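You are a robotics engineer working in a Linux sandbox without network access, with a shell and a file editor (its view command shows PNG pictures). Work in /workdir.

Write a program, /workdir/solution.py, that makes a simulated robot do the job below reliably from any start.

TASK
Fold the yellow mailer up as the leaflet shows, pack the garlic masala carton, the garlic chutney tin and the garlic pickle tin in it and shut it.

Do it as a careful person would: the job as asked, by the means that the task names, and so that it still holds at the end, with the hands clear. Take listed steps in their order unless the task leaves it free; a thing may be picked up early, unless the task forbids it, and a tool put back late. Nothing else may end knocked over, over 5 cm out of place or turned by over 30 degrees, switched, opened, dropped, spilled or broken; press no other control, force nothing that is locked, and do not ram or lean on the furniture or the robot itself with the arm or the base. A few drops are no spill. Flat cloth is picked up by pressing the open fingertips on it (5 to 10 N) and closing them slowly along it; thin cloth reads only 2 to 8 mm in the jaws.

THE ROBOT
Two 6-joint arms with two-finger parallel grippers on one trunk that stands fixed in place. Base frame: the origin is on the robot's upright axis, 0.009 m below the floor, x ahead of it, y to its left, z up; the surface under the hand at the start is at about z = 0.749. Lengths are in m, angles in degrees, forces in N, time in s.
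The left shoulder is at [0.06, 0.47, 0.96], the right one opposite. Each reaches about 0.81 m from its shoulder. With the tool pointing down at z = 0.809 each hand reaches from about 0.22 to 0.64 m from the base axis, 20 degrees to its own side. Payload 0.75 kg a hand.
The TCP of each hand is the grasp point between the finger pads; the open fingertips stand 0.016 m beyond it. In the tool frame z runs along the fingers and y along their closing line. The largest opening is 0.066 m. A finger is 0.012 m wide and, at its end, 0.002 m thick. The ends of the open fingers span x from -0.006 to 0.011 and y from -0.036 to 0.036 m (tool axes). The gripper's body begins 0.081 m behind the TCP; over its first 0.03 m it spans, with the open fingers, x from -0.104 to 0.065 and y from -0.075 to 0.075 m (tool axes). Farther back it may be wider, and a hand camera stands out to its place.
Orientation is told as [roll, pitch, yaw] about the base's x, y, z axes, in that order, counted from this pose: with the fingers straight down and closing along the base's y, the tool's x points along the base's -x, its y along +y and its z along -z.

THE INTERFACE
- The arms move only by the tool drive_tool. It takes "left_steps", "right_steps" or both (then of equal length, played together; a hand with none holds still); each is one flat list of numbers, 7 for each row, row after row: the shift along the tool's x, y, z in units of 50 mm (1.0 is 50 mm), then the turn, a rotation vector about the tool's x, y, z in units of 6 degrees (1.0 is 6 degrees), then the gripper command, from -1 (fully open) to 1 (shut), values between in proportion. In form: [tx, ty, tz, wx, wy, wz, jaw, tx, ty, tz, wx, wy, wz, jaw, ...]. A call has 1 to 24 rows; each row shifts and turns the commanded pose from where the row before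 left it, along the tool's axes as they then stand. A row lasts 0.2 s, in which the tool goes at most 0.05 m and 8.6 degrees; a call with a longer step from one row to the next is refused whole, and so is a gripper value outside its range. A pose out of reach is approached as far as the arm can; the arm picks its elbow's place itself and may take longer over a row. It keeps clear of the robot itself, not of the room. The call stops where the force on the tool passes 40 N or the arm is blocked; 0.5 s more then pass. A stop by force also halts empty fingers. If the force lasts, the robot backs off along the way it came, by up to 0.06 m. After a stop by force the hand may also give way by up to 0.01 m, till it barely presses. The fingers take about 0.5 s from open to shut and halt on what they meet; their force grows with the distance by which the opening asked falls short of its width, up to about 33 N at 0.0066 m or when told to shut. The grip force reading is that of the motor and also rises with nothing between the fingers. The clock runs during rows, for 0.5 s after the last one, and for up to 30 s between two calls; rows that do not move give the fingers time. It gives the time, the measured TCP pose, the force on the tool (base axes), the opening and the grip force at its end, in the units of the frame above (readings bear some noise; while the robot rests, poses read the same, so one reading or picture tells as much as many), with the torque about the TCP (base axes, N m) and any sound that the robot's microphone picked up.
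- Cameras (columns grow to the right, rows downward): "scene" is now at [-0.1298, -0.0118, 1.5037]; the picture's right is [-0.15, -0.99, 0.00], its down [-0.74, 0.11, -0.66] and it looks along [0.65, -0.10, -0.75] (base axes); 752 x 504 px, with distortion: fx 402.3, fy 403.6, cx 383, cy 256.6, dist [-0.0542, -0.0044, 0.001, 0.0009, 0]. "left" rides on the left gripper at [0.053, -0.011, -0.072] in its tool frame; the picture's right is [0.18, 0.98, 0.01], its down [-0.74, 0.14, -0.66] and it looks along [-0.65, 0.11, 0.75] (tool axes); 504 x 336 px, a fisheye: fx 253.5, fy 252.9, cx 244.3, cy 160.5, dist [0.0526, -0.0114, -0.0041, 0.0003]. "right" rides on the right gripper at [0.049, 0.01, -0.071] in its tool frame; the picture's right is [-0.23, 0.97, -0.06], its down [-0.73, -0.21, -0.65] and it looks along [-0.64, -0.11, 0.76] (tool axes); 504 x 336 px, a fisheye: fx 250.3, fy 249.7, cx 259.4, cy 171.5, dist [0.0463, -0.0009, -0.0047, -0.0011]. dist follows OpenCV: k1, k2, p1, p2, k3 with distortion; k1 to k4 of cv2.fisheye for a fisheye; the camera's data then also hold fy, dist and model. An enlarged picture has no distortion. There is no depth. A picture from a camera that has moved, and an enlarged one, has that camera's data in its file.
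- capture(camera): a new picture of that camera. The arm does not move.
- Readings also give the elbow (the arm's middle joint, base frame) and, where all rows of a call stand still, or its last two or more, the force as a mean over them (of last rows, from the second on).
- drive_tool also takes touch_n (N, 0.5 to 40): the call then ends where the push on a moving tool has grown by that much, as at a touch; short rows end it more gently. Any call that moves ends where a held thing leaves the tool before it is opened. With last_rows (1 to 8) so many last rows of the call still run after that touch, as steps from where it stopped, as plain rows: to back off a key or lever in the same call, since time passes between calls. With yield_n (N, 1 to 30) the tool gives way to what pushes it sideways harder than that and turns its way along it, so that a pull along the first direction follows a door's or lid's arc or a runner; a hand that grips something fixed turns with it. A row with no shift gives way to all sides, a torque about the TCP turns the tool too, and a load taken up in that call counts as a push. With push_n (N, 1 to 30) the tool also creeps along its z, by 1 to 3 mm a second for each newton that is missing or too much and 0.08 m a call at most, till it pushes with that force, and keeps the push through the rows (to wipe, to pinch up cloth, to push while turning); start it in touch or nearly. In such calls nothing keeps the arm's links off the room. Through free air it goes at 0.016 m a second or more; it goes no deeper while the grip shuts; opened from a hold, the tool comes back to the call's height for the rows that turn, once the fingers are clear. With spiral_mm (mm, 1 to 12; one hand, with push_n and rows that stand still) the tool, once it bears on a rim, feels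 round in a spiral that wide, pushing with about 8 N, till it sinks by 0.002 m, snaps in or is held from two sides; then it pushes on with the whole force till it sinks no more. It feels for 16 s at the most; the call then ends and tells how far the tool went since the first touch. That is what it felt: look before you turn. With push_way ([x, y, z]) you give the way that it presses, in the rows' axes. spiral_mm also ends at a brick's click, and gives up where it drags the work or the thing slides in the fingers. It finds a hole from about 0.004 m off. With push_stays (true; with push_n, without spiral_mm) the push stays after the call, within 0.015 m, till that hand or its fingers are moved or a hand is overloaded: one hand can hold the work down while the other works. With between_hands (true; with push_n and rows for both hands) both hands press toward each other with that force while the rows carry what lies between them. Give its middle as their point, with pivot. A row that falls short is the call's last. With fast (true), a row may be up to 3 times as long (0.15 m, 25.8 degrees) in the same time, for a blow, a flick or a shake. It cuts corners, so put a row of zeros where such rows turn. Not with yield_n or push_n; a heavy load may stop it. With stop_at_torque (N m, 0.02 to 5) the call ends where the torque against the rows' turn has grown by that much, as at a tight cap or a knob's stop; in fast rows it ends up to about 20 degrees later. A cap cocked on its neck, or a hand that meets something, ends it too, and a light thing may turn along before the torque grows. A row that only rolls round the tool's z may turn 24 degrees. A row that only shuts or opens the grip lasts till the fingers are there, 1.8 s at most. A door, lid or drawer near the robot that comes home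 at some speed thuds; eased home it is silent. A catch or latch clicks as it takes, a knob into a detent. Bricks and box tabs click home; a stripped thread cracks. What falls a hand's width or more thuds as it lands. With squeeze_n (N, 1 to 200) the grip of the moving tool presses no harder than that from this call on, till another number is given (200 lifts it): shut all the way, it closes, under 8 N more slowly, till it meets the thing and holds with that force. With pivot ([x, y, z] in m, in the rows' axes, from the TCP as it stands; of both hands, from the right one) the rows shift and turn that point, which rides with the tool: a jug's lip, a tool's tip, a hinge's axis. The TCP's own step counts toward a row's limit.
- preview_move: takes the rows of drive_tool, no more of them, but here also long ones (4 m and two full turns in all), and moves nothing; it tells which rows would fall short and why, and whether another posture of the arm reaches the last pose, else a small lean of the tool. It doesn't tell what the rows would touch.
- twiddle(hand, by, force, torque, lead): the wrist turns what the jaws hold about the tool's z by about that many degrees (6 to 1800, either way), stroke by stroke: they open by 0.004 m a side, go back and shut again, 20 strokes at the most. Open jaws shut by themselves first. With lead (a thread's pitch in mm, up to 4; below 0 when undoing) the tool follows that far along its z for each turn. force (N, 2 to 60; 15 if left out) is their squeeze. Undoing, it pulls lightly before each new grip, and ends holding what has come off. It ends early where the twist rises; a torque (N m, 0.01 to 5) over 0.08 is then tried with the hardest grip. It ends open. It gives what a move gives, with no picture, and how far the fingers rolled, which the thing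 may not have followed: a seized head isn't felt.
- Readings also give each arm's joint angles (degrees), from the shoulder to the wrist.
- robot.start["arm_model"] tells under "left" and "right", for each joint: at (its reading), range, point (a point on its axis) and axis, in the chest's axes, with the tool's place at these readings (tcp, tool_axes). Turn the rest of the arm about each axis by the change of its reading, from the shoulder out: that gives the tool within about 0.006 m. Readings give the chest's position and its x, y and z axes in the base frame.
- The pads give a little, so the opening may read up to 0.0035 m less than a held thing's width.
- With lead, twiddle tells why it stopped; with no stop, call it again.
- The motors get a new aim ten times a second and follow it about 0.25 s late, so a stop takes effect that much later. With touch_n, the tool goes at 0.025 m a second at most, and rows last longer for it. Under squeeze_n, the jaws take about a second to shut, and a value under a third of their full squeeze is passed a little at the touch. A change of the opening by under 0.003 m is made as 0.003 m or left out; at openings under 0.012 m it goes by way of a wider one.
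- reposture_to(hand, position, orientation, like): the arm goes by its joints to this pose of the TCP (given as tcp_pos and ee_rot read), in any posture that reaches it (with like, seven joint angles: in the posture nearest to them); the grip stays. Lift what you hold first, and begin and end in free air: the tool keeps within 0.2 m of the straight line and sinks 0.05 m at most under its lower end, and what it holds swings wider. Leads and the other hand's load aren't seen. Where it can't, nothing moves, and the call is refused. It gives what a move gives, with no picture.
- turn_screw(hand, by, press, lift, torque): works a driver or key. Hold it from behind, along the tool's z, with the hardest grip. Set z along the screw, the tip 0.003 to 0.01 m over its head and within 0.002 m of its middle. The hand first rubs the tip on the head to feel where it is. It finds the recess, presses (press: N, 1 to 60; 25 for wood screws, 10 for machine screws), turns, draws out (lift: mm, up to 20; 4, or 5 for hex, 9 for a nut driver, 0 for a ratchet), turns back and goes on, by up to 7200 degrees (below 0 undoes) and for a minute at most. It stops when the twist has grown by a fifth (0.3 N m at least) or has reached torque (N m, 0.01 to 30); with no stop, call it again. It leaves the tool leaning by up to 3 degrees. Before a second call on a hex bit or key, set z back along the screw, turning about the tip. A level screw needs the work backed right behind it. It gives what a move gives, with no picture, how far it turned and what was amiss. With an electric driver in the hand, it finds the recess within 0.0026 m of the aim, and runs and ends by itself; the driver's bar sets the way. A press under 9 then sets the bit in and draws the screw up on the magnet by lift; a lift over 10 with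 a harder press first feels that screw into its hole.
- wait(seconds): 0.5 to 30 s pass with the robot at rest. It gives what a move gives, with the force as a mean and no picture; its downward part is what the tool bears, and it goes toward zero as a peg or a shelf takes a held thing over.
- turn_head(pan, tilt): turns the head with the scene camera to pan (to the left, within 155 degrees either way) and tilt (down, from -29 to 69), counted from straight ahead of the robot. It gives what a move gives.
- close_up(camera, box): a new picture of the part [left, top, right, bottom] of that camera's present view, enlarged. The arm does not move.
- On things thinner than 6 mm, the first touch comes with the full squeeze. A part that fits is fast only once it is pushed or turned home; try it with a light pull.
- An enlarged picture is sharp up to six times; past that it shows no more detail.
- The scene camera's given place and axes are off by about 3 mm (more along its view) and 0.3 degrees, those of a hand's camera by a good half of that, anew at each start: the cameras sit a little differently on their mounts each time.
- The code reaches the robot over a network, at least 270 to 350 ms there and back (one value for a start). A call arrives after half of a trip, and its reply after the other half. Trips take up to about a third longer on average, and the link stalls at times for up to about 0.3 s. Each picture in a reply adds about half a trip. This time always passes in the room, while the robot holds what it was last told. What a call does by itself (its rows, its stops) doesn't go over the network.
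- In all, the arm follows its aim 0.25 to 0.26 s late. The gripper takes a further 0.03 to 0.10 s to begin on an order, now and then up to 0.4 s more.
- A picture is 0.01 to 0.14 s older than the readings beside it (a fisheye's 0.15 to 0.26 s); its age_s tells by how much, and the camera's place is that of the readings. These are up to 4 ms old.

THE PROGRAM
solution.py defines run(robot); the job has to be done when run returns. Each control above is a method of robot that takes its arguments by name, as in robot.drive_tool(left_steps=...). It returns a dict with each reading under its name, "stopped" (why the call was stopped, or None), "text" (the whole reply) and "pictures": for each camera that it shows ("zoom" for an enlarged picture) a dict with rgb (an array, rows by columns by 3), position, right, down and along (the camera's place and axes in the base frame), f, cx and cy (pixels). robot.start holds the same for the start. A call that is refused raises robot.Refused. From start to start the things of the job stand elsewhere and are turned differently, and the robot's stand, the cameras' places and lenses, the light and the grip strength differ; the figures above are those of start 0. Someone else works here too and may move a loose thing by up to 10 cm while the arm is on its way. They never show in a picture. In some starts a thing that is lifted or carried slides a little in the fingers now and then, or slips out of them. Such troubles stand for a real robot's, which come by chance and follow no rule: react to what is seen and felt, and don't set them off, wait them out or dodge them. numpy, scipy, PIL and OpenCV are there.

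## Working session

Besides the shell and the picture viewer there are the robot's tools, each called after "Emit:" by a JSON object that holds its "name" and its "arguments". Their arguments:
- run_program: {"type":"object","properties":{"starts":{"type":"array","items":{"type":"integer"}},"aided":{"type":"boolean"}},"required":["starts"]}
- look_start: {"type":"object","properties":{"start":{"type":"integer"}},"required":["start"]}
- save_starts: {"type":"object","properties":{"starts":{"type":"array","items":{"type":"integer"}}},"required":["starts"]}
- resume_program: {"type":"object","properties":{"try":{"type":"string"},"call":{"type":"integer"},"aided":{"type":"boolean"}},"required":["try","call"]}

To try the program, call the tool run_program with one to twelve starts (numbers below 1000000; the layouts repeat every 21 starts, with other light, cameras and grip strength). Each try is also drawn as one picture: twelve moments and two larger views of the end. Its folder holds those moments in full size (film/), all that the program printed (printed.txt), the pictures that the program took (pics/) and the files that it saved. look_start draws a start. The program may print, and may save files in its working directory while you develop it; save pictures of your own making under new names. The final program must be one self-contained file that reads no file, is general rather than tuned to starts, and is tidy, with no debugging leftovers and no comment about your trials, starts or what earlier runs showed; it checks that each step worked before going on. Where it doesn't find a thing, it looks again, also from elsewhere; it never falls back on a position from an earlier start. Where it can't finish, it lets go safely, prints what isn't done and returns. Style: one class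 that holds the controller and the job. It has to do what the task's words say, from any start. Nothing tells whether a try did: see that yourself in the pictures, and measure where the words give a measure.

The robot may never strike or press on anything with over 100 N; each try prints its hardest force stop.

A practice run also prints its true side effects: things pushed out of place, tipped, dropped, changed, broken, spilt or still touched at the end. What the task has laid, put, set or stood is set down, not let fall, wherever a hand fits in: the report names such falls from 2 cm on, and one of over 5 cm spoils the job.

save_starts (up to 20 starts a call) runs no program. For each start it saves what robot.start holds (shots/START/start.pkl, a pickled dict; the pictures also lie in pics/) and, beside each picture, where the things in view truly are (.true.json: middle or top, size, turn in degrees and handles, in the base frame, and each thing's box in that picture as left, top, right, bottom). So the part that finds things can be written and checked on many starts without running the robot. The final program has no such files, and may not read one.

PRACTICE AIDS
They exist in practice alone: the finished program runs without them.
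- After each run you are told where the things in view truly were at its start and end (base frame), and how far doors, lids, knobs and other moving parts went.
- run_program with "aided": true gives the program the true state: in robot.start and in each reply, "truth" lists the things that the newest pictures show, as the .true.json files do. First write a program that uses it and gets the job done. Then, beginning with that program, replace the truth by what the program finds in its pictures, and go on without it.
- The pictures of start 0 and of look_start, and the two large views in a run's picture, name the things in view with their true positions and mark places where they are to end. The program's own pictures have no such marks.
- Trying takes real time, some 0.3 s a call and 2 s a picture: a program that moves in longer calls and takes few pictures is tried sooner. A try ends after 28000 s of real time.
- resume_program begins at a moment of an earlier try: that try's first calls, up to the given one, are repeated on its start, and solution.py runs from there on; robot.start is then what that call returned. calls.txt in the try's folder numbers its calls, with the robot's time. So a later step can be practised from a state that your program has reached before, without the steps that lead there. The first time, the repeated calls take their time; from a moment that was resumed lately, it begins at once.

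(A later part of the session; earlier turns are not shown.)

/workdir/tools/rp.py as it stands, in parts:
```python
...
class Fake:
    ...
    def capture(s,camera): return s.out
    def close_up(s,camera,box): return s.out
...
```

View /workdir/runs/090_start101/film.png

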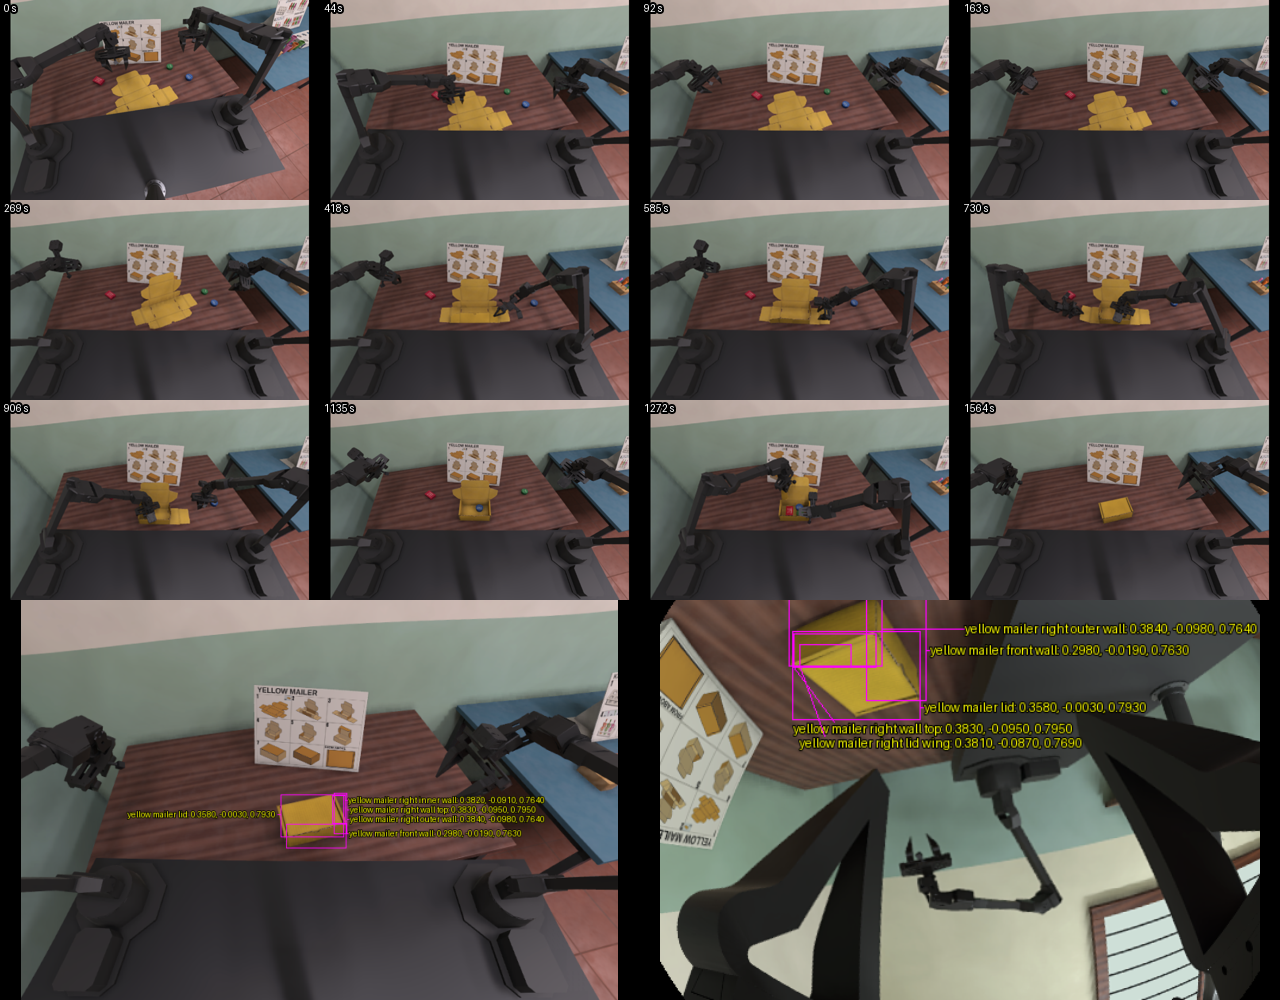

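```bash
cd /workdir && awk '$2>255 && $2<420' runs/090_start101/calls.txt | awk '{printf "%s:%s:%s ", $1,$2,substr($4,1,5)}'; echo; sed -n 205,290p src/e_fold.py; cat src/b_arm.py
```

```text
137:256.9:drive 138:258.8:drive 139:260.7:drive 140:262.1:drive 141:262.4:close 142:266.8:drive 143:268.8:repos 144:272.5:drive 145:272.8:close 146:275.1:drive 147:276.1:drive 148:278.7:drive 149:279.0:close 150:284.3:drive 151:285.7:drive 152:286.7:drive 153:288.1:drive 154:289.8:drive 155:291.8:drive 156:296.4:drive 157:299.3:drive 158:299.6:close 159:305.6:drive 160:309.1:drive 161:310.3:drive 162:312.3:drive 163:314.1:drive 164:316.4:drive 165:317.6:drive 166:319.6:drive 167:320.6:repos 168:323.2:drive 169:325.1:drive 170:327.3:drive 171:328.5:drive 172:330.4:drive 173:331.4:repos 174:334.5:drive 175:334.8:close 176:337.9:drive 177:338.2:close 178:340.4:drive 179:341.5:drive 180:344.1:drive 181:344.4:close 182:348.1:drive 183:349.3:drive 184:351.6:drive 185:353.4:drive 186:355.8:drive 187:357.1:drive 188:359.1:drive 189:360.1:repos 190:362.8:drive 191:364.6:drive 192:366.9:drive 193:368.1:drive 194:369.9:drive 195:370.9:repos 196:373.7:drive 197:374.0:close 198:377.1:drive 199:377.5:close 200:379.8:drive 201:380.8:drive 202:383.4:drive 203:383.7:close 204:387.4:drive 205:388.6:drive 206:390.6:drive 207:396.7:drive 208:398.1:drive 209:400.1:drive 210:402.3:drive 211:405.3:drive 212:409.1:drive 213:411.5:drive 214:413.6:drive 215:417.7:drive 216:418.9:drive 
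    def attempts(self, h, name, least, count=3):
        """Count the attempts at a fold, until it is seen to stay bent by the least angle."""
        for attempt in range(count):
            if self.angles(h)[name] < least:
                yield attempt
        if self.angles(h)[name] < least:
            raise RuntimeError(f"the {name.replace('_', ' ')} panel does not stay folded")

    def raise_wall(self, h, wall):
        """Fold the back or the front wall up, with one of its ears as a handle."""
        ahead, ear = (1 if wall == "back" else -1), wall + "_ear"
        places = [self.work_place(h, 340, 20, 5, True),
                  self.work_place(OTHER[h] if wall == "back" else h, 395, 70, -24),
                  self.work_place(h, 340, 0, 0)]
        start, end = places[:2] if wall == "back" else places[1:]
        for _ in self.attempts(h, wall, 72, 4):
            spots = [(90, 90), (160, 70)] if self.angles(h)["back"] < 10 else []
            self.hold(OTHER[h], start if wall == "front" else None,
                      [*spots, (10 * ahead, 153), (10 * ahead, 195)], (14, 27, 36))
            if self.slope(h, ear) < 17:
                self.lift_edge(h, ear, 88 * ahead, 95, 56, 4)
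            now, far = self.angles(h), wall == "back" and self.ear_reach(h) < 1
            raised = {wall: max(now[wall], 4.5 + 4.5 * ahead),
                      ear: max(now[ear], 49.5 - 4.5 * ahead - 0.6 * now[wall])}
            self.pinch(h, ear, (103 * ahead, 120),
                       *((115, 1) if far else (96 - 36 * ahead, -ahead)), **raised)
            self.leave(OTHER[h])
            self.home(OTHER[h])
            if wall == "back":
                self.turn(h, start)
            if not far:
                self.turn(h, **{wall: 70, ear: 20})
                self.turn(h, **{wall: 110, ear: 0})
                self.turn(h, **{wall: 140, ear: -24})
                self.turn(h, end)
                self.turn(h, hold=15, **{wall: 148})
                self.turn(h, **{wall: 86, ear: 5})
            self.release(h)
            self.look(h, **{wall: (0, 100)})

    def fold_ears(self, h):
        self.hold(OTHER[h], self.work_place(h, 340, 0, 0), [(0, 153)], [27])
        for ear in ("back_ear", "front_ear"):
            for attempt in self.attempts(h, ear, 68):
                wall = self.angles(h)["back"]
                if ear == "back_ear":
                    self.pinch(h, ear, (101, 128), 58, -1, back=55)
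                    self.turn(h, back_ear=40)
                    self.turn(h, back_ear=70, back=min(wall, 75))
                else:
                    self.pinch(h, ear, (-101, 125), 180, back=40)
                self.turn(h, hold=15, **{ear: 136 + 6 * attempt})
                self.turn(h, **{ear: 82})
                self.turn(h, back=wall)
                self.release(h, back=35, away=(-10, 50, 50))
                self.look(h, **{ear: (-8, 100)})
        self.leave(OTHER[h])

    def crease_side(self, h):
        """Soften the creases at the foot and the top of an outer wall.

        The jaws reach over the inner wall's own crease, lest it give way instead of the top one.
        """
        self.hold(OTHER[h], self.work_place(h, 340, 0, 0), [(-10, 36)], [5], gap=20, spin=-160)
        for _ in range(4):
            if self.slope(h, "inner") < 17:
                self.lift_edge(h, "inner", 0, 165, 63, 3.5)
            top = max(self.slope(h, "inner"), 42) - self.angles(h)["outer"]
            self.pinch(h, "inner", (-5, 210), 100, back=45, top=top, inner=0)
            self.turn(h, outer=45, top=30)
            self.turn(h, hold=6, outer=86, top=10)
            self.turn(h, outer=48, top=25)
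            self.regrip(h, "top", (-10, 164.5), 110)
            self.turn(h, hold=8, outer=28, top=74)
            self.turn(h, outer=34, top=46)
            held = self.has_card(h)
            self.release(h, gap=22, back=75, away=(0, 60, 10))
            self.look(h, SIDE_SHAPES)
            if held and self.angles(h)["outer"] > 20:
                return self.leave(OTHER[h])
        raise RuntimeError(f"the {h} outer wall does not come up")

    def gather(self, h):
        """Draw the front and the back wall upright, by pressing on the ears of one side."""
        now = self.angles(h)

class MailerJob:
    """The arms' controller, the perception and the steps of the job."""

    def __init__(self, robot):
        self.robot = robot
        self.reply = robot.start
        self.clicks = 0
        self.aim, self.want, self.force, self.sliding, self.adrift = {}, {}, {}, {}, set()
        self.gap = {h: OPEN for h in SIDE}
        self.droop = {h: np.zeros(6) for h in SIDE}
        for h in SIDE:
            self.restart(h)
        self.errors = {h: np.zeros((3, 6)) for h in SIDE}  # of the joints, the stand, the camera
        self.pinched, self.on_wall, self.busy = {}, None, LEFT
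        self.mailer = pose((330, 0, 745))
        self.folds, self.seen_folds = np.zeros((2, len(PARTS)))
        self.goods, self.filled = {}, 0
        self.scene = self.table = self.leaflet = None
        self.build_blank()

    # ------------------------------------------------------------------ the arms

    def reading(self, h):
        axes = Rotation.from_euler("xyz", self.reply[h + "_ee_rot"], degrees=True).as_matrix()
        return pose(np.array(self.reply[h + "_tcp_pos"]) * 1e3, axes @ DOWN)

    def joints(self, h):
        return inverse(h, self.reading(h), 1 if self.reply[h + "_joint angles"][-2] > 0 else -1)

    def width(self, h):
        return self.reply[h + "_gripper_width"] * 1e3

    def bend(self, h):
        return 1 if self.want[h][4] > 0 else -1

    def tool(self, h, q):
        """Where the tool truly is when the joints read q."""
        joints, stand, _ = self.errors[h]
        return nudge(stand, SHOULDER[h]) @ forward(h, q + joints)[0]

    def solve(self, h, tips, bend=None):
        """The joint readings that truly bring the fingertips to a pose."""
        joints, stand, _ = self.errors[h]
        tool = inv(nudge(stand, SHOULDER[h])) @ tips @ pose(-TIP)
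        return inverse(h, tool, bend or self.bend(h)) - joints

    def tips(self, h):
        return self.tool(h, self.want[h]) @ pose(TIP)

    def at(self, h, tips, gap=0, force=(0, 0, 0), mailer=None):
        """A target (pose, opening, force) from one in the mailer's frame."""
        mirror = np.diag([1, SIDE[h], 1, 1])
        place = (self.mailer if mailer is None else mailer) @ mirror
        return place @ tips @ mirror, gap, place[:3, :3] @ force

    def by(self, h, shift=(0, 0, 0), back=0, gap=None):
        """The present target, shifted in the mailer's axes and drawn back along the fingers."""
        shift = self.mailer[:3, :3] @ (np.array(shift) * [1, SIDE[h], 1])
        tips = pose(shift) @ self.tips(h) @ pose((0, 0, -back))
        return tips, self.gap[h] if gap is None else gap, np.zeros(3)

    def balls(self, h, q, gap):
        """Centres and radii of balls that cover the fingers, the hand and the forearm."""
        fingers = [(FINGER_BALLS + [0, gap / 2, 0, 0]) * [1, side, 1, 1] for side in (1, -1)]
        balls, tool = np.vstack([*fingers, HAND_BALLS]), self.tool(h, q)
        forearm = np.linspace(apply(tool, (0, 0, -WRIST)), forward(h, q)[1], 9)
        return np.vstack([apply(tool, balls[:, :3]), forearm]), np.r_[balls[:, 3], [36] * 9]

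    def margin(self, h, tips, gap=OPEN, bend=1):
        """How far a pose keeps from the joints' ends, the deck, the table and the leaflet."""
        q = self.solve(h, tips, bend)
        centres, radii = self.balls(h, q, gap)
        rooms = [(centres[:, ::2] - DECK).max(1), centres[:, 2] - self.mailer[2, 3] + 10]
        if self.leaflet is not None:
            x, y, z = apply(inv(self.leaflet), centres).T
            rooms.append(np.maximum(0.25 * z - x, abs(y) - 230))
        return min((q - JOINT_RANGE[0]).min(), (JOINT_RANGE[1] - q).min(), abs(q[4]) - 12,
                   (np.array(rooms) - radii).min())

    def easiest(self, h, options, target, enough=4):
        """The first option whose target keeps enough margin, or else the one that keeps most."""
        return max(options, key=lambda option: min(self.margin(h, *target(option)[:2]), enough))

    def move(self, ways, step=25, turn=6, **options):
        """Take each hand along straight lines through its targets."""
        ways = {h: way if isinstance(way, list) else [way] for h, way in ways.items()}
        now, plan = {h: (self.tips(h), self.gap[h], self.force[h]) for h in ways}, []
        for k in range(max(map(len, ways.values()))):
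            goal = {h: way[min(k, len(way) - 1)] for h, way in ways.items()}
            count = np.ceil(max(max(steps_between(now[h][0], goal[h][0], step, turn),
                                    norm(goal[h][2] - now[h][2]) / 2) for h in ways))
            for share in np.arange(1, count + 1) / count:
                plan.append({h: (self.solve(h, blend(now[h][0], goal[h][0], share)),
                                 *(a + (b - a) * share for a, b in zip(now[h][1:], goal[h][1:])))
                             for h in ways})
            now = goal
        self.play(plan, **options)

    def swing(self, ways, gap=None):
        """Take each arm through its postures, along straight lines of the joint angles."""
        paths = {h: [self.want[h]] for h in ways}
        for h, path in paths.items():
            if h in self.adrift:
                self.droop[h] = np.zeros(6)
                self.restart(h)
                with suppress(self.robot.Refused):
                    self.anchor(h)
            for q in ways[h]:
                tools = [forward(h, p)[0] for p in np.linspace(path[-1], q, 9)]
                count = max(8 * max(steps_between(a, b, 42, 7.8) for a, b in zip(tools, tools[1:])),
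                            abs(q - path[-1]).max() / 14)
                path += list(np.linspace(path[-1], q, int(count) + 2)[1:])
        self.play([{h: (path[min(k, len(path) - 1)], self.gap[h] if gap is None else gap,
                        np.zeros(3)) for h, path in paths.items()}
                   for k in range(1, max(map(len, paths.values())))])

    def command(self, h, q, force):
        """The pose to ask of the soft joints so that they reach q and push with the force."""
        self.sliding[h] = np.clip(self.sliding[h] + (q - self.want[h]) / 0.08, -1, 1)
        load = 0.2 + 0.5 * sin(q[1] + 11) + 0.25 * sin(q[1] + q[2])
        friction = np.array([0.15, load, 0.37, 0.22, 0.2, 0.18]) * self.sliding[h]
        sag = np.array([0, load + 0.17, 0.25, 0, 0.15, 0]) + self.droop[h]
        push = np.zeros(6)
        if force.any():
            ends = np.array([apply(forward(h, q + d)[0], TIP) for d in np.eye(7, 6) * 0.01])
            torque = (ends[:6] - ends[6]) / np.radians(0.01) @ force / 1e3
            push = np.degrees(torque / JOINT_STIFFNESS)
        return forward(h, q + friction - sag + push)[0]

    def play(self, plan, still=0, free=False, firm=False, **options):
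        """Drive through a plan of (joints, opening, force).

        With free, the plan ends in free air, and the joints' droop is learnt from it. With firm,
        a stop by force is no mishap. A call that ends early resets the aim of both arms.
        """
        hands = list(plan[0])
        self.busy = hands[0]
        for _ in range(4):
            if self.send(self.rows(plan), still, options):
                break
            holders = {h: (self.want[h], self.gap[h], self.force[h])
                       for h in SIDE if self.force[h].any()}
            for h in SIDE:
                self.restart(h)
            if self.reply["stopped"] and "held thing" not in self.reply["text"]:
                if firm:
                    return
                raise RuntimeError(f"the {hands[0]} hand has met something")
            off = [sum(norm(row[h][0] - self.want[h]) for h in hands) for row in plan]
            plan = [{**holders, **row} for row in plan[np.argmin(off) + 1:] or plan[-1:]]
        for h in hands:
            lag = self.joints(h) - self.want[h]
            if abs(lag).max() > 25:
                raise RuntimeError(f"the {h} arm does not follow")
            if free and self.want[h][2] > 25:
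                lag[3::2] *= sin(self.want[h][4]) ** 2
                self.droop[h] = np.clip(self.droop[h] + 0.7 * np.clip(lag, -1, 1), -1.5, 1.5)
                if abs(lag[:3]).max() > 1.2:
                    self.adrift.add(h)

    def restart(self, h):
        """Go on from where an arm has come to rest; its aim is then only known roughly."""
        self.want[h], self.force[h], self.sliding[h] = self.joints(h), np.zeros(3), np.zeros(6)
        self.aim[h] = self.command(h, self.want[h], self.force[h])
        self.adrift.add(h)

    def anchor(self, h):
        """Tell an arm its aim outright, whereas rows only add to the last aim."""
        turn = Rotation.from_matrix(self.aim[h][:3, :3] @ DOWN).as_euler("xyz", degrees=True)
        self.reply = self.robot.reposture_to(
            hand=h, position=(self.aim[h][:3, 3] / 1e3).tolist(), orientation=turn.tolist(),
            like=np.insert(self.want[h], 2, 0).tolist())
        self.adrift.discard(h)

    def rows(self, plan):
        rows = {h: [] for h in plan[0]}
        for entry in plan:
            goals, count = {}, 0
            for h, (q, gap, force) in entry.items():
                goals[h] = self.command(h, q, force)
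                count = max(count, steps_between(self.aim[h], goals[h], 48, 8.4),
                            abs(q - self.want[h]).max() / 14)
                self.want[h], self.gap[h], self.force[h] = q, gap, force
            for h, goal in goals.items():
                for left in np.arange(np.ceil(count), 0, -1):
                    aim = blend(self.aim[h], goal, 1 / left)
                    change, self.aim[h] = inv(self.aim[h]) @ aim, aim
                    rows[h].append([*change[:3, 3] / 50, *to_turn(change[:3, :3]) / 6,
                                    np.clip(1 - 2 * self.gap[h] / OPEN, -1, 1)])
        return rows

    def send(self, rows, still, options):
        """Play rows in as many calls as they take; false if one of them ended early."""
        rows = {h: np.array(some + [[0] * 6 + some[-1][6:]] * still) for h, some in rows.items()}
        for k in range(0, max(map(len, rows.values())), 24):
            steps = {h + "_steps": some[k:k + 24].ravel().tolist() for h, some in rows.items()}
            self.reply = self.robot.drive_tool(**steps, **options)
            self.clicks += str(self.reply.get("heard")).count("click")
            if self.reply["stopped"] or any(words in self.reply["text"]
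                                            for words in ("out of reach", "held thing")):
                return False
        return True

    def wait(self, seconds):
        self.reply = self.robot.wait(seconds=seconds)

    def home(self, *hands):
        away = [h for h in hands if norm(self.want[h][:3] - HOME) > 1]
        if away:
            self.swing({h: [np.r_[HOME, self.want[h][3:]]] for h in away})

    def go(self, h, target, bend=1):
        """Travel to a target in free air; the wrist makes its large turns at home."""
        q, gap = self.solve(h, target[0], bend), target[1]
        way = [np.r_[HOME, self.want[h][3:]], np.r_[HOME, q[3:]], q]
        if bend != self.bend(h):
            across = np.r_[HOME, 0, 25 * bend, (q[5] + self.want[h][5]) / 2]
            self.swing({h: [way.pop(0), across * [1, 1, 1, 1, -1, 1]]}, gap)
            self.want[h], self.aim[h] = across, forward(h, across)[0]
            self.anchor(h)
        elif abs(q - self.want[h])[3:].max() < 50:
            way = [q]
        self.swing({h: way}, gap)
```

```bash
cd /workdir && export OMP_NUM_THREADS=1 && cat tools/drystate.py && cat tools/dry.py | head -70
```

```text
"""drystate.py glob mark code : dry run from recorded states"""
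import sys,glob; sys.path.insert(0,'/workdir/tools'); import dry; from dry import *
dry.CARD=True; dry.HANDS=35; dry.ROOM=12
for f in sorted(glob.glob(f'/workdir/runs/{sys.argv[1]}/state_{sys.argv[2]}.pkl')):
    d=Dry(0); st=pickle.load(open(f,'rb')); st.pop('reply'); d.__dict__.update(st); d.true={}; exec(sys.argv[3]); G={}
    for k,v in d.W.items(): G.setdefault(k.split(' ')[0],[]).append(' '.join(k.split(' ')[1:])+f' {v}')
    print(f.split('/')[-2],d.mailer[:2,3],' | '.join(k+' '+','.join(v) for k,v in G.items()),flush=True)
"""dry.py starts [step filter]: dry run of the job on saved layouts, with clearance checks."""
import sys,pickle,inspect,time
exec(compile(''.join(open(f'/workdir/src/{n}.py').read() for n in('a_head','b_arm','c_eyes','d_goods','e_fold')),'job','exec'))
np.set_printoptions(precision=0,suppress=True,linewidth=200)
LAY=pickle.load(open('/workdir/tools/layouts.pkl','rb'))
def box(x,y,z,d=16): return np.array(np.meshgrid(*[np.linspace(a,b,int((b-a)/d)+2) for a,b in(x,y,z)])).reshape(3,-1).T
BODY=dict(rail=np.vstack([box((-22,26),(-45,45),(-105,-74)),box((-14,16),(-75,75),(-105,-74))]),cam=box((40,62),(-20,20),(-83,-61)),d405=box((-108,-60),(-23,23),(-130,-88)),motor=box((-32,32),(-32,32),(-225,-110),32))
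def fingers(g): return np.array([[x,s*(g/2+y),16-d] for d in np.linspace(22,72,5) for x in(-3-d*.38,8+d*.24) for y in(d*.09,min(1.5+d*.46,28)) for s in(1,-1)])
POLY=[]
for n,sd in PARTS:
    p=np.array(PANELS[n][3],float)*[1,sd]
    if PANELS[n][2]!=90: p=np.vstack([p,p*[1,-1]])
    p=cv2.convexHull(np.float32(p))[:,0]; e=np.roll(p,-1,0)-p; m=unit(e[:,::-1]*[1,-1]); m*=np.sign(((p-p.mean(0))*m).sum(1))[:,None]; POLY.append((m,(p*m).sum(1)))
def layout(i):
    if i<100: return LAY[i]
    r=np.random.default_rng(i); R=rot('z',np.clip(r.normal(3,16),-35,35)); z=r.uniform(732,752)
    while True:
        M=pose(R@[r.uniform(235,400),r.uniform(-150,120),z],R@rot('z',np.clip(r.normal(0,13),-28,28)))
        if M[0,3]>230 and abs(M[1,3])<150 and abs(heading(M))<40: break
    sq=pose(M[:3,3],R); d=MailerJob.__new__(MailerJob); d.build_blank(); b=apply(inv(sq)@M,d.points); u=R.T@M[:3,3]
    o=dict(mailer=M,table=sq@pose((b[:,0].min(),0,0)),leaflet=pose(R@[max(620,u[0]+r.uniform(335,400)),u[1]+r.uniform(-80,80),z],R),goods={})
    for n,(p,sz) in LAY[int(r.integers(20))]['goods'].items():
        while True:
            g=R@[r.uniform(u[0]-90,640),r.uniform(-480,480),z-1.5]; x,y,_=apply(inv(M),g); far=min(norm((g-SHOULDER[h])[:2]) for h in SIDE)
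            if g[0]>205 and 185<far<695 and abs(y)>(275 if abs(x)<105 else 190) and all(norm(g-v[0][:3,3])>82 for v in o['goods'].values()) and apply(inv(o['leaflet']),g)[0]<-60: break
        o['goods'][n]=pose(g,rot('z',r.uniform(0,180))),sz
    return o
class Dry(MailerJob):
    t=0; W={}; mid=None; Refused=KeyError
    def __init__(s,i):
        s.start=pickle.load(open(f'/workdir/shots/{i%20}/start.pkl','rb')); s.live=False; super().__init__(s); s.live=True; s.L=layout(i); s.true=dict(s.L['goods']); s.held={}; s.W={}
    def joints(s,h): return s.want[h] if s.live else super().joints(h)
    def width(s,h): return s.true[s.held[h][0]][1][0] if h in s.held else s.gap[h] or 8.5
    def has_card(s,h): return True
    def reposture_to(s,**k): s.t+=3; return s.reply
    def wait(s,t): s.t+=t
    def picture(s,*a): s.t+=1
    def send(s,rows,still,o):
        n=max(map(len,rows.values()))+still; s.t+=n*.2+np.ceil(n/24); s.clicks+=2; return True
    def find_blank(s): s.__dict__.update({k:v for k,v in s.L.items() if k!='goods'})
    def find_table(s): pass
    def find_leaflet(s):
        if s.leaflet is None or abs(heading(s.leaflet))>40: s.leaflet=pose(s.mailer[:3,3],s.table[:3,:3])@pose([370,0,0])
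    def sighting(s,*a): s.t+=2; return 1
    def fit_errors(s,h,S): s.W['~'+h[0]]=len(S)
    def spot(s,n,*a): s.goods[n]=s.true[n][0]; s.cur=n; return True
    def look(s,h=LEFT,*c,height=0,**u):
        s.t+=2
        if inspect.stack(0)[1].function=='lift_edge': s.expect(h,**{k:29 for k in u})
        return True
    def scan(s,*a): pass
    def align(s,v,p,f,*a): return p,f,1,0
    def rake(s,h,n):
        p=s.true[n][0]; s.true[n]=(pose(-70*unit((p[:3,3]-SHOULDER[h])*[1,1,0]))@p,s.true[n][1]); s.W['RAKE '+n]=0; super().rake(h,n)
    def put_down(s,h):
        n,G=s.held.pop(h); p=s.tips(h)@G; p[2,3]=s.true[n][0][2,3]; s.true[n]=(p,s.true[n][1]); s.gap[h]=s.true[n][1][0]; super().put_down(h)
        if s.folds[1]==0: pass
    def turn(s,h,mailer=None,hold=0,**g):
        f=s.folds.copy()
        for k,v in g.items(): f[part(k,SIDE[h])]=v
        s.mid=(s.mailer if mailer is None else mailer,f); super().turn(h,mailer,hold,**g); s.mid=None
    def play(s,plan,**o):
        if o.get('squeeze_n')==12: h=list(plan[0])[0]; s.held[h]=s.cur,inv(s.tips(h))@s.true[s.cur][0]
        st=[f.function for f in inspect.stack(0) if f.filename=='job' and f.function not in('move','swing','run')]; tag='.'.join(st[::-1][:3])
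        def w(k,v,lim):
            if v<lim: s.W[tag+' '+k]=min(s.W.get(tag+' '+k,1e9),round(float(v)))
        for i,row in enumerate(plan):
            f=(i+1)/len(plan); M,F=(blend(s.mailer,s.mid[0],f),s.folds+(s.mid[1]-s.folds)*f) if s.mid else (s.mailer,s.folds); P={}; B=inv(s.shape(M,F)[0]) if CARD else []
            for h in SIDE:
                q,g=row[h][:2] if h in row else (s.want[h],s.gap[h]); g=s.width(h) if h in s.held else g; T=s.tool(h,q); parts={k:apply(T,p) for k,p in {**BODY,'fing':fingers(g)}.items()}; P[h]=p=np.vstack(list(parts.values())); n=h[0]+' '
```

```bash
cd /workdir && cp solution.py /tmp/solution_090.py && cat > solution.py <<'E'
def run(robot):
    print(robot.start.get("text"))
    print({k: v for k, v in robot.start.items() if k.startswith("right") or k == "stopped"})
    robot.close_up(camera="scene", box=[300, 170, 620, 380])
    robot.capture(camera="right")
E
```

```text
(no output)
```

Emit:
{"name": "resume_program", "arguments": {"try": "090_start101", "call": 162, "aided": true}}

```text
start 101: the program ran to its end; ended at 313 s after 2 calls; force stops 1, the hardest at 49 N; side effects: parcel left side is still touched; picture: runs/091_start101/film.png
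truly, at the start (base frame, m): yellow mailer middle [0.25, -0.004, 0.732], turned -72.0 degrees; garlic masala carton middle [0.499, 0.284, 0.741], turned 53.0 degrees; yellow mailer inside top [0.254, -0.003, 0.733], turned -72.0 degrees; garlic chutney tin middle [0.539, -0.244, 0.741], turned 1.0 degrees; garlic pickle tin middle [0.416, -0.357, 0.742], turned -157.0 degrees; yellow mailer left back ear middle [0.301, 0.14, 0.732], turned to 0.0 degrees (shut 90.0, open 0.0); yellow mailer back wall middle [0.339, 0.024, 0.732], turned to -0.0 degrees (shut 90.0, open 0.0); yellow mailer left lid wing middle [0.394, 0.157, 0.732], turned to 0.0 degrees (shut 90.0, open 0.0); yellow mailer lid middle [0.426, 0.052, 0.732], turned to -0.0 degrees (shut 90.0, open 0.0); yellow mailer left outer wall middle [0.211, 0.12, 0.732], turned to 0.0 degrees (shut 90.0, open 0.0); yellow mailer right inner wall middle [0.311, -0.194, 0.732], turned to 0.0 degrees (shut 90.0, open 0.0); yellow mailer left wall top middle [0.201, 0.153, 0.732], turned to 0.0 degrees (shut 90.0, open 0.0); yellow mailer right wall top middle [0.3, -0.161, 0.732], turned to 0.0 degrees (shut 90.0, open 0.0); yellow mailer left inner wall middle [0.19, 0.186, 0.732], turned to 0.0 degrees (shut 90.0, open 0.0); yellow mailer tuck flap middle [0.51, 0.078, 0.732], turned to -0.0 degrees (shut 90.0, open 0.0); yellow mailer right back ear middle [0.375, -0.093, 0.732], turned to 0.0 degrees (shut 90.0, open 0.0)
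truly, at the end (base frame, m): yellow mailer middle [0.393, -0.071, 0.732], turned -68.0 degrees; garlic masala carton middle [0.504, 0.335, 0.741], turned 52.0 degrees; yellow mailer inside top [0.396, -0.07, 0.734], turned -68.0 degrees; garlic chutney tin middle [0.539, -0.378, 0.741], turned 1.0 degrees; garlic pickle tin middle [0.43, -0.423, 0.742], turned -157.0 degrees; yellow mailer left wall top middle [0.332, 0.082, 0.732], turned to 0.3 degrees (shut 90.0, open 0.0); yellow mailer left outer wall middle [0.345, 0.05, 0.732], turned to -0.0 degrees (shut 90.0, open 0.0); yellow mailer right front ear middle [0.351, -0.216, 0.744], turned to 26.5 degrees (shut 90.0, open 0.0); yellow mailer left inner wall middle [0.319, 0.114, 0.732], turned to -0.0 degrees (shut 90.0, open 0.0); yellow mailer left back ear middle [0.406, 0.066, 0.762], turned to 3.1 degrees (shut 90.0, open 0.0); yellow mailer left front ear middle [0.262, 0.009, 0.733], turned to 1.3 degrees (shut 90.0, open 0.0); yellow mailer right outer wall middle [0.44, -0.192, 0.732], turned to 0.1 degrees (shut 90.0, open 0.0); yellow mailer right wall top middle [0.453, -0.224, 0.732], turned to -0.0 degrees (shut 90.0, open 0.0); yellow mailer left lid wing middle [0.42, 0.059, 0.855], turned to 0.1 degrees (shut 90.0, open 0.0); yellow mailer right inner wall middle [0.466, -0.256, 0.732], turned to -0.0 degrees (shut 90.0, open 0.0); yellow mailer front wall middle [0.306, -0.105, 0.732], turned to -0.0 degrees (shut 90.0, open 0.0)
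truly, parts that move: yellow mailer left back ear turns from 90 (shut) to 0 (open) degrees: 0 at the start, -23.8 to 44.1 on the way, 3.1 at the end; yellow mailer back wall turns from 90 (shut) to 0 (open) degrees: -0 at the start, -0 to 144.1 on the way, 84.5 at the end; yellow mailer left lid wing turns from 90 (shut) to 0 (open) degrees: 0 at the start, 0 to 0.1 on the way, 0.1 at the end; yellow mailer lid turns from 90 (shut) to 0 (open) degrees: -0 at the start, -0 to 0.1 on the way, 0.1 at the end; yellow mailer left outer wall turns from 90 (shut) to 0 (open) degrees: 0 at the start, 0 to 2 on the way, -0 at the end; yellow mailer right inner wall turns from 90 (shut) to 0 (open) degrees: 0 at the start, 0 to 0 on the way, -0 at the end; yellow mailer left wall top turns from 90 (shut) to 0 (open) degrees: 0 at the start, 0 to 0.3 on the way, 0.3 at the end; yellow mailer right wall top turns from 90 (shut) to 0 (open) degrees: 0 at the start, 0 to 0 on the way, -0 at the end
clock: 312.3
left_tcp_pos: [0.329, 0.0747, 0.7482]
left_ee_rot: [-0.3, -10.8, -67.7]
left_ft_force: [-1.0, 2.9, 1.6]
left_ft_torque: [-0.1, -0.31, 0.02]
left_gripper_width: 0.0556
left_grasp_force: 0.1
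left_joint angles: [54.6, 38.2, 0.0, 97.5, 4.9, 34.0, -17.0]
left_elbow: [0.1941, 0.2808, 1.159]
right_tcp_pos: [0.2995, -0.2471, 0.7506]
right_ee_rot: [42.4, -26.9, -4.0]
right_ft_force: [-1.9, -2.6, 3.8]
right_ft_torque: [-0.34, 0.2, -0.17]
right_gripper_width: 0.0395
right_grasp_force: 0.0
right_joint angles: [29.7, 32.4, 0.0, 152.0, 151.8, 52.6, -129.7]
right_elbow: [0.2431, -0.3652, 1.1812]
right joints allow a turn about the tool's z of: [140.0, -40.0]
chest position: [-0.0002, 0.0, 0.9599]
chest axes: [[1.0, 0.0001, 0.0003], [-0.0001, 1.0, 0.0], [-0.0003, 0.0, 1.0]]
head pan, tilt: [0.0, 51.9]
stops so far: 1, the hardest at 49 N
stopped in row 6 (right hand): the force on the tool passed its limit at 49 N (the readings are from after the stop); the commanded pose is now the measured one
{'stopped': 'stopped in row 6 (right hand): the force on the tool passed its limit at 49 N (the readings are from after the stop); the commanded pose is now the measured one', 'right_tcp_pos': [0.2995, -0.2471, 0.7506], 'right_ee_rot': [42.4, -26.9, -4.0], 'right_ft_force': [-1.9, -2.6, 3.8], 'right_ft_torque': [-0.34, 0.2, -0.17], 'right_gripper_width': 0.0395, 'right_grasp_force': 0.0, 'right_joint angles': [29.7, 32.4, 0.0, 152.0, 151.8, 52.6, -129.7], 'right_elbow': [0.2431, -0.3652, 1.1812], "right joints allow a turn about the tool's z of": [140.0, -40.0]}
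```

Emit:
{"name": "resume_program", "arguments": {"try": "090_start101", "call": 163, "aided": true}}

```text
start 101: the program ran to its end; ended at 315 s after 2 calls; force stops 1, the hardest at 49 N; side effects: parcel left side is still touched; picture: runs/092_start101/film.png
truly, at the start (base frame, m): yellow mailer middle [0.25, -0.004, 0.732], turned -72.0 degrees; garlic masala carton middle [0.499, 0.284, 0.741], turned 53.0 degrees; yellow mailer inside top [0.254, -0.003, 0.733], turned -72.0 degrees; garlic chutney tin middle [0.539, -0.244, 0.741], turned 1.0 degrees; garlic pickle tin middle [0.416, -0.357, 0.742], turned -157.0 degrees; yellow mailer left back ear middle [0.301, 0.14, 0.732], turned to 0.0 degrees (shut 90.0, open 0.0); yellow mailer back wall middle [0.339, 0.024, 0.732], turned to -0.0 degrees (shut 90.0, open 0.0); yellow mailer left lid wing middle [0.394, 0.157, 0.732], turned to 0.0 degrees (shut 90.0, open 0.0); yellow mailer lid middle [0.426, 0.052, 0.732], turned to -0.0 degrees (shut 90.0, open 0.0); yellow mailer left outer wall middle [0.211, 0.12, 0.732], turned to 0.0 degrees (shut 90.0, open 0.0); yellow mailer right inner wall middle [0.311, -0.194, 0.732], turned to 0.0 degrees (shut 90.0, open 0.0); yellow mailer left wall top middle [0.201, 0.153, 0.732], turned to 0.0 degrees (shut 90.0, open 0.0); yellow mailer right wall top middle [0.3, -0.161, 0.732], turned to 0.0 degrees (shut 90.0, open 0.0); yellow mailer left inner wall middle [0.19, 0.186, 0.732], turned to 0.0 degrees (shut 90.0, open 0.0); yellow mailer tuck flap middle [0.51, 0.078, 0.732], turned to -0.0 degrees (shut 90.0, open 0.0); yellow mailer right back ear middle [0.375, -0.093, 0.732], turned to 0.0 degrees (shut 90.0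, open 0.0)
truly, at the end (base frame, m): yellow mailer middle [0.392, -0.071, 0.732], turned -68.0 degrees; garlic masala carton middle [0.504, 0.335, 0.741], turned 52.0 degrees; yellow mailer inside top [0.396, -0.069, 0.734], turned -68.0 degrees; garlic chutney tin middle [0.539, -0.378, 0.741], turned 1.0 degrees; garlic pickle tin middle [0.43, -0.423, 0.742], turned -157.0 degrees; yellow mailer left wall top middle [0.332, 0.082, 0.732], turned to 0.3 degrees (shut 90.0, open 0.0); yellow mailer left outer wall middle [0.345, 0.05, 0.732], turned to -0.0 degrees (shut 90.0, open 0.0); yellow mailer right front ear middle [0.351, -0.216, 0.744], turned to 26.5 degrees (shut 90.0, open 0.0); yellow mailer left inner wall middle [0.319, 0.114, 0.732], turned to -0.0 degrees (shut 90.0, open 0.0); yellow mailer left back ear middle [0.406, 0.066, 0.762], turned to 3.1 degrees (shut 90.0, open 0.0); yellow mailer left front ear middle [0.262, 0.009, 0.733], turned to 1.3 degrees (shut 90.0, open 0.0); yellow mailer right outer wall middle [0.44, -0.192, 0.732], turned to 0.1 degrees (shut 90.0, open 0.0); yellow mailer right wall top middle [0.453, -0.224, 0.732], turned to -0.0 degrees (shut 90.0, open 0.0); yellow mailer left lid wing middle [0.42, 0.059, 0.855], turned to 0.1 degrees (shut 90.0, open 0.0); yellow mailer right inner wall middle [0.466, -0.256, 0.732], turned to -0.0 degrees (shut 90.0, open 0.0); yellow mailer front wall middle [0.306, -0.105, 0.732], turned to -0.0 degrees (shut 90.0, open 0.0)
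truly, parts that move: yellow mailer left back ear turns from 90 (shut) to 0 (open) degrees: 0 at the start, 0 to 3.1 on the way, 3.1 at the end; yellow mailer back wall turns from 90 (shut) to 0 (open) degrees: -0 at the start, -0 to -0 on the way, -0 at the end; yellow mailer left lid wing turns from 90 (shut) to 0 (open) degrees: 0 at the start, 0 to 0.1 on the way, 0.1 at the end; yellow mailer lid turns from 90 (shut) to 0 (open) degrees: -0 at the start, -0 to -0 on the way, -0 at the end; yellow mailer left outer wall turns from 90 (shut) to 0 (open) degrees: 0 at the start, 0 to 0 on the way, -0 at the end; yellow mailer right inner wall turns from 90 (shut) to 0 (open) degrees: 0 at the start, 0 to 0 on the way, -0 at the end; yellow mailer left wall top turns from 90 (shut) to 0 (open) degrees: 0 at the start, 0 to 0.3 on the way, 0.3 at the end; yellow mailer right wall top turns from 90 (shut) to 0 (open) degrees: 0 at the start, 0 to 0 on the way, -0 at the end
clock: 314.1
left_tcp_pos: [0.3288, 0.0748, 0.7482]
left_ee_rot: [-0.4, -10.7, -67.7]
left_ft_force: [-1.0, 2.6, 0.6]
left_mean force: [-1.62, 1.57, 1.23]
left_ft_torque: [-0.03, -0.18, -0.06]
left_gripper_width: 0.0556
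left_grasp_force: 0.0
left_joint angles: [54.6, 38.2, 0.0, 97.5, 5.0, 34.1, -17.0]
left_elbow: [0.1941, 0.281, 1.1591]
right_tcp_pos: [0.2969, -0.2424, 0.7547]
right_ee_rot: [43.4, -27.4, -3.6]
right_ft_force: [-5.4, -1.0, 16.0]
right_mean force: [-5.24, -2.19, 13.67]
right_ft_torque: [-0.39, 0.31, -0.17]
right_gripper_width: 0.0539
right_grasp_force: 0.0
right_joint angles: [30.4, 32.0, 0.0, 152.2, 151.5, 53.5, -129.6]
right_elbow: [0.2408, -0.3642, 1.183]
right joints allow a turn about the tool's z of: [140.0, -40.0]
chest position: [-0.0004, 0.0, 0.9599]
chest axes: [[1.0, 0.0, 0.0004], [0.0, 1.0, -0.0001], [-0.0004, 0.0001, 1.0]]
head pan, tilt: [0.0, 51.9]
stops so far: 1, the hardest at 49 N
{'stopped': None, 'right_tcp_pos': [0.2969, -0.2424, 0.7547], 'right_ee_rot': [43.4, -27.4, -3.6], 'right_ft_force': [-5.4, -1.0, 16.0], 'right_mean force': [-5.24, -2.19, 13.67], 'right_ft_torque': [-0.39, 0.31, -0.17], 'right_gripper_width': 0.0539, 'right_grasp_force': 0.0, 'right_joint angles': [30.4, 32.0, 0.0, 152.2, 151.5, 53.5, -129.6], 'right_elbow': [0.2408, -0.3642, 1.183], "right joints allow a turn about the tool's z of": [140.0, -40.0]}
```

```bash
cd /workdir && cp /tmp/solution_090.py solution.py && ls runs/091_start101/pics && python - <<'E'
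import cv2,glob,numpy as np
fs=sorted(glob.glob('/workdir/runs/091_start101/pics/*.png'))[-2:]
ims=[cv2.resize(cv2.imread(f),(900,600)) for f in fs]
cv2.imwrite('/workdir/v/a.png',np.hstack(ims))
E
sed -n 70,120p tools/dry.py
```

```text
199_zoom.json
199_zoom.png
200_right.json
200_right.png
                q,g=row[h][:2] if h in row else (s.want[h],s.gap[h]); g=s.width(h) if h in s.held else g; T=s.tool(h,q); parts={k:apply(T,p) for k,p in {**BODY,'fing':fingers(g)}.items()}; P[h]=p=np.vstack(list(parts.values())); n=h[0]+' '
                if h in row:
                    w(n+'j2',70-q[1],3); w(n+'j3',q[2],20); w(n+'j5',min(126-q[4],q[4]+105),4); w(n+'roll',175-max(abs(q[3]),abs(q[5])),6)
                    if abs(q[3])>1: w(n+'sing',abs(q[4]),7)
                    w(n+'deck',np.maximum(p[:,0]-178,p[:,2]-833).min(),8); c,r=s.balls(h,q,g); w(n+'armdeck',((c[-9:,::2]-DECK).max(1)-30).min(),8)
                    if s.leaflet is not None: x,y,z=apply(inv(s.leaflet),p).T; w(n+'leaflet',np.maximum(.25*z-x,abs(y)-230).min(),10)
                elif not s.mid: continue
                for k,p in parts.items():
                    if k!='fing': w(n+k+' table',p[:,2].min()-M[2,3]+1.5,6)
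                    if 'take' not in tag and 'pack' not in tag and 'aside' not in tag:
                        for nm,(G,sz) in s.true.items(): w(n+k+' '+nm[:4],(abs(apply(inv(G),p))-[sz[1]/2,sz[0]/2,26]).max(1).min(),6)
                    if (k=='fing' and ('turn' in st or 'release' in st or 'pinch' in st)) or st[0] in('shut_lid','roll_side','relocate') and k=='fing' or 'shut_lid' in st and s.gap[LEFT]: continue
                    for (name,sd),b,(m,d) in zip(PARTS,B,POLY):
                        u=apply(b,p); w(f'{n}{k}-{"_lr"[sd]}{name}',np.maximum((u[:,:2]@m.T-d).max(1),abs(u[:,2])-1.5).min(),-1 if k=='fing' else ROOM)
            w('hands',norm(P[LEFT][::3,None]-P[RIGHT][::3],axis=2).min(),HANDS)
        return super().play(plan,**o)
CARD='card' in sys.argv; HANDS=18; ROOM=3
for i in eval(sys.argv[1]) if __name__=='__main__' else []:
    d=Dry(i); d.run(); G={}
    for k,v in d.W.items(): G.setdefault(k.split(' ')[0],[]).append(' '.join(k.split(' ')[1:])+f' {v}')
    print(i,np.r_[d.L['mailer'][:2,3],heading(d.L['mailer']),heading(d.L['table'])],d.work_place(LEFT,345,0,0)[:2,3],' | '.join(k+' '+','.join(v) for k,v in G.items()),flush=True)
```

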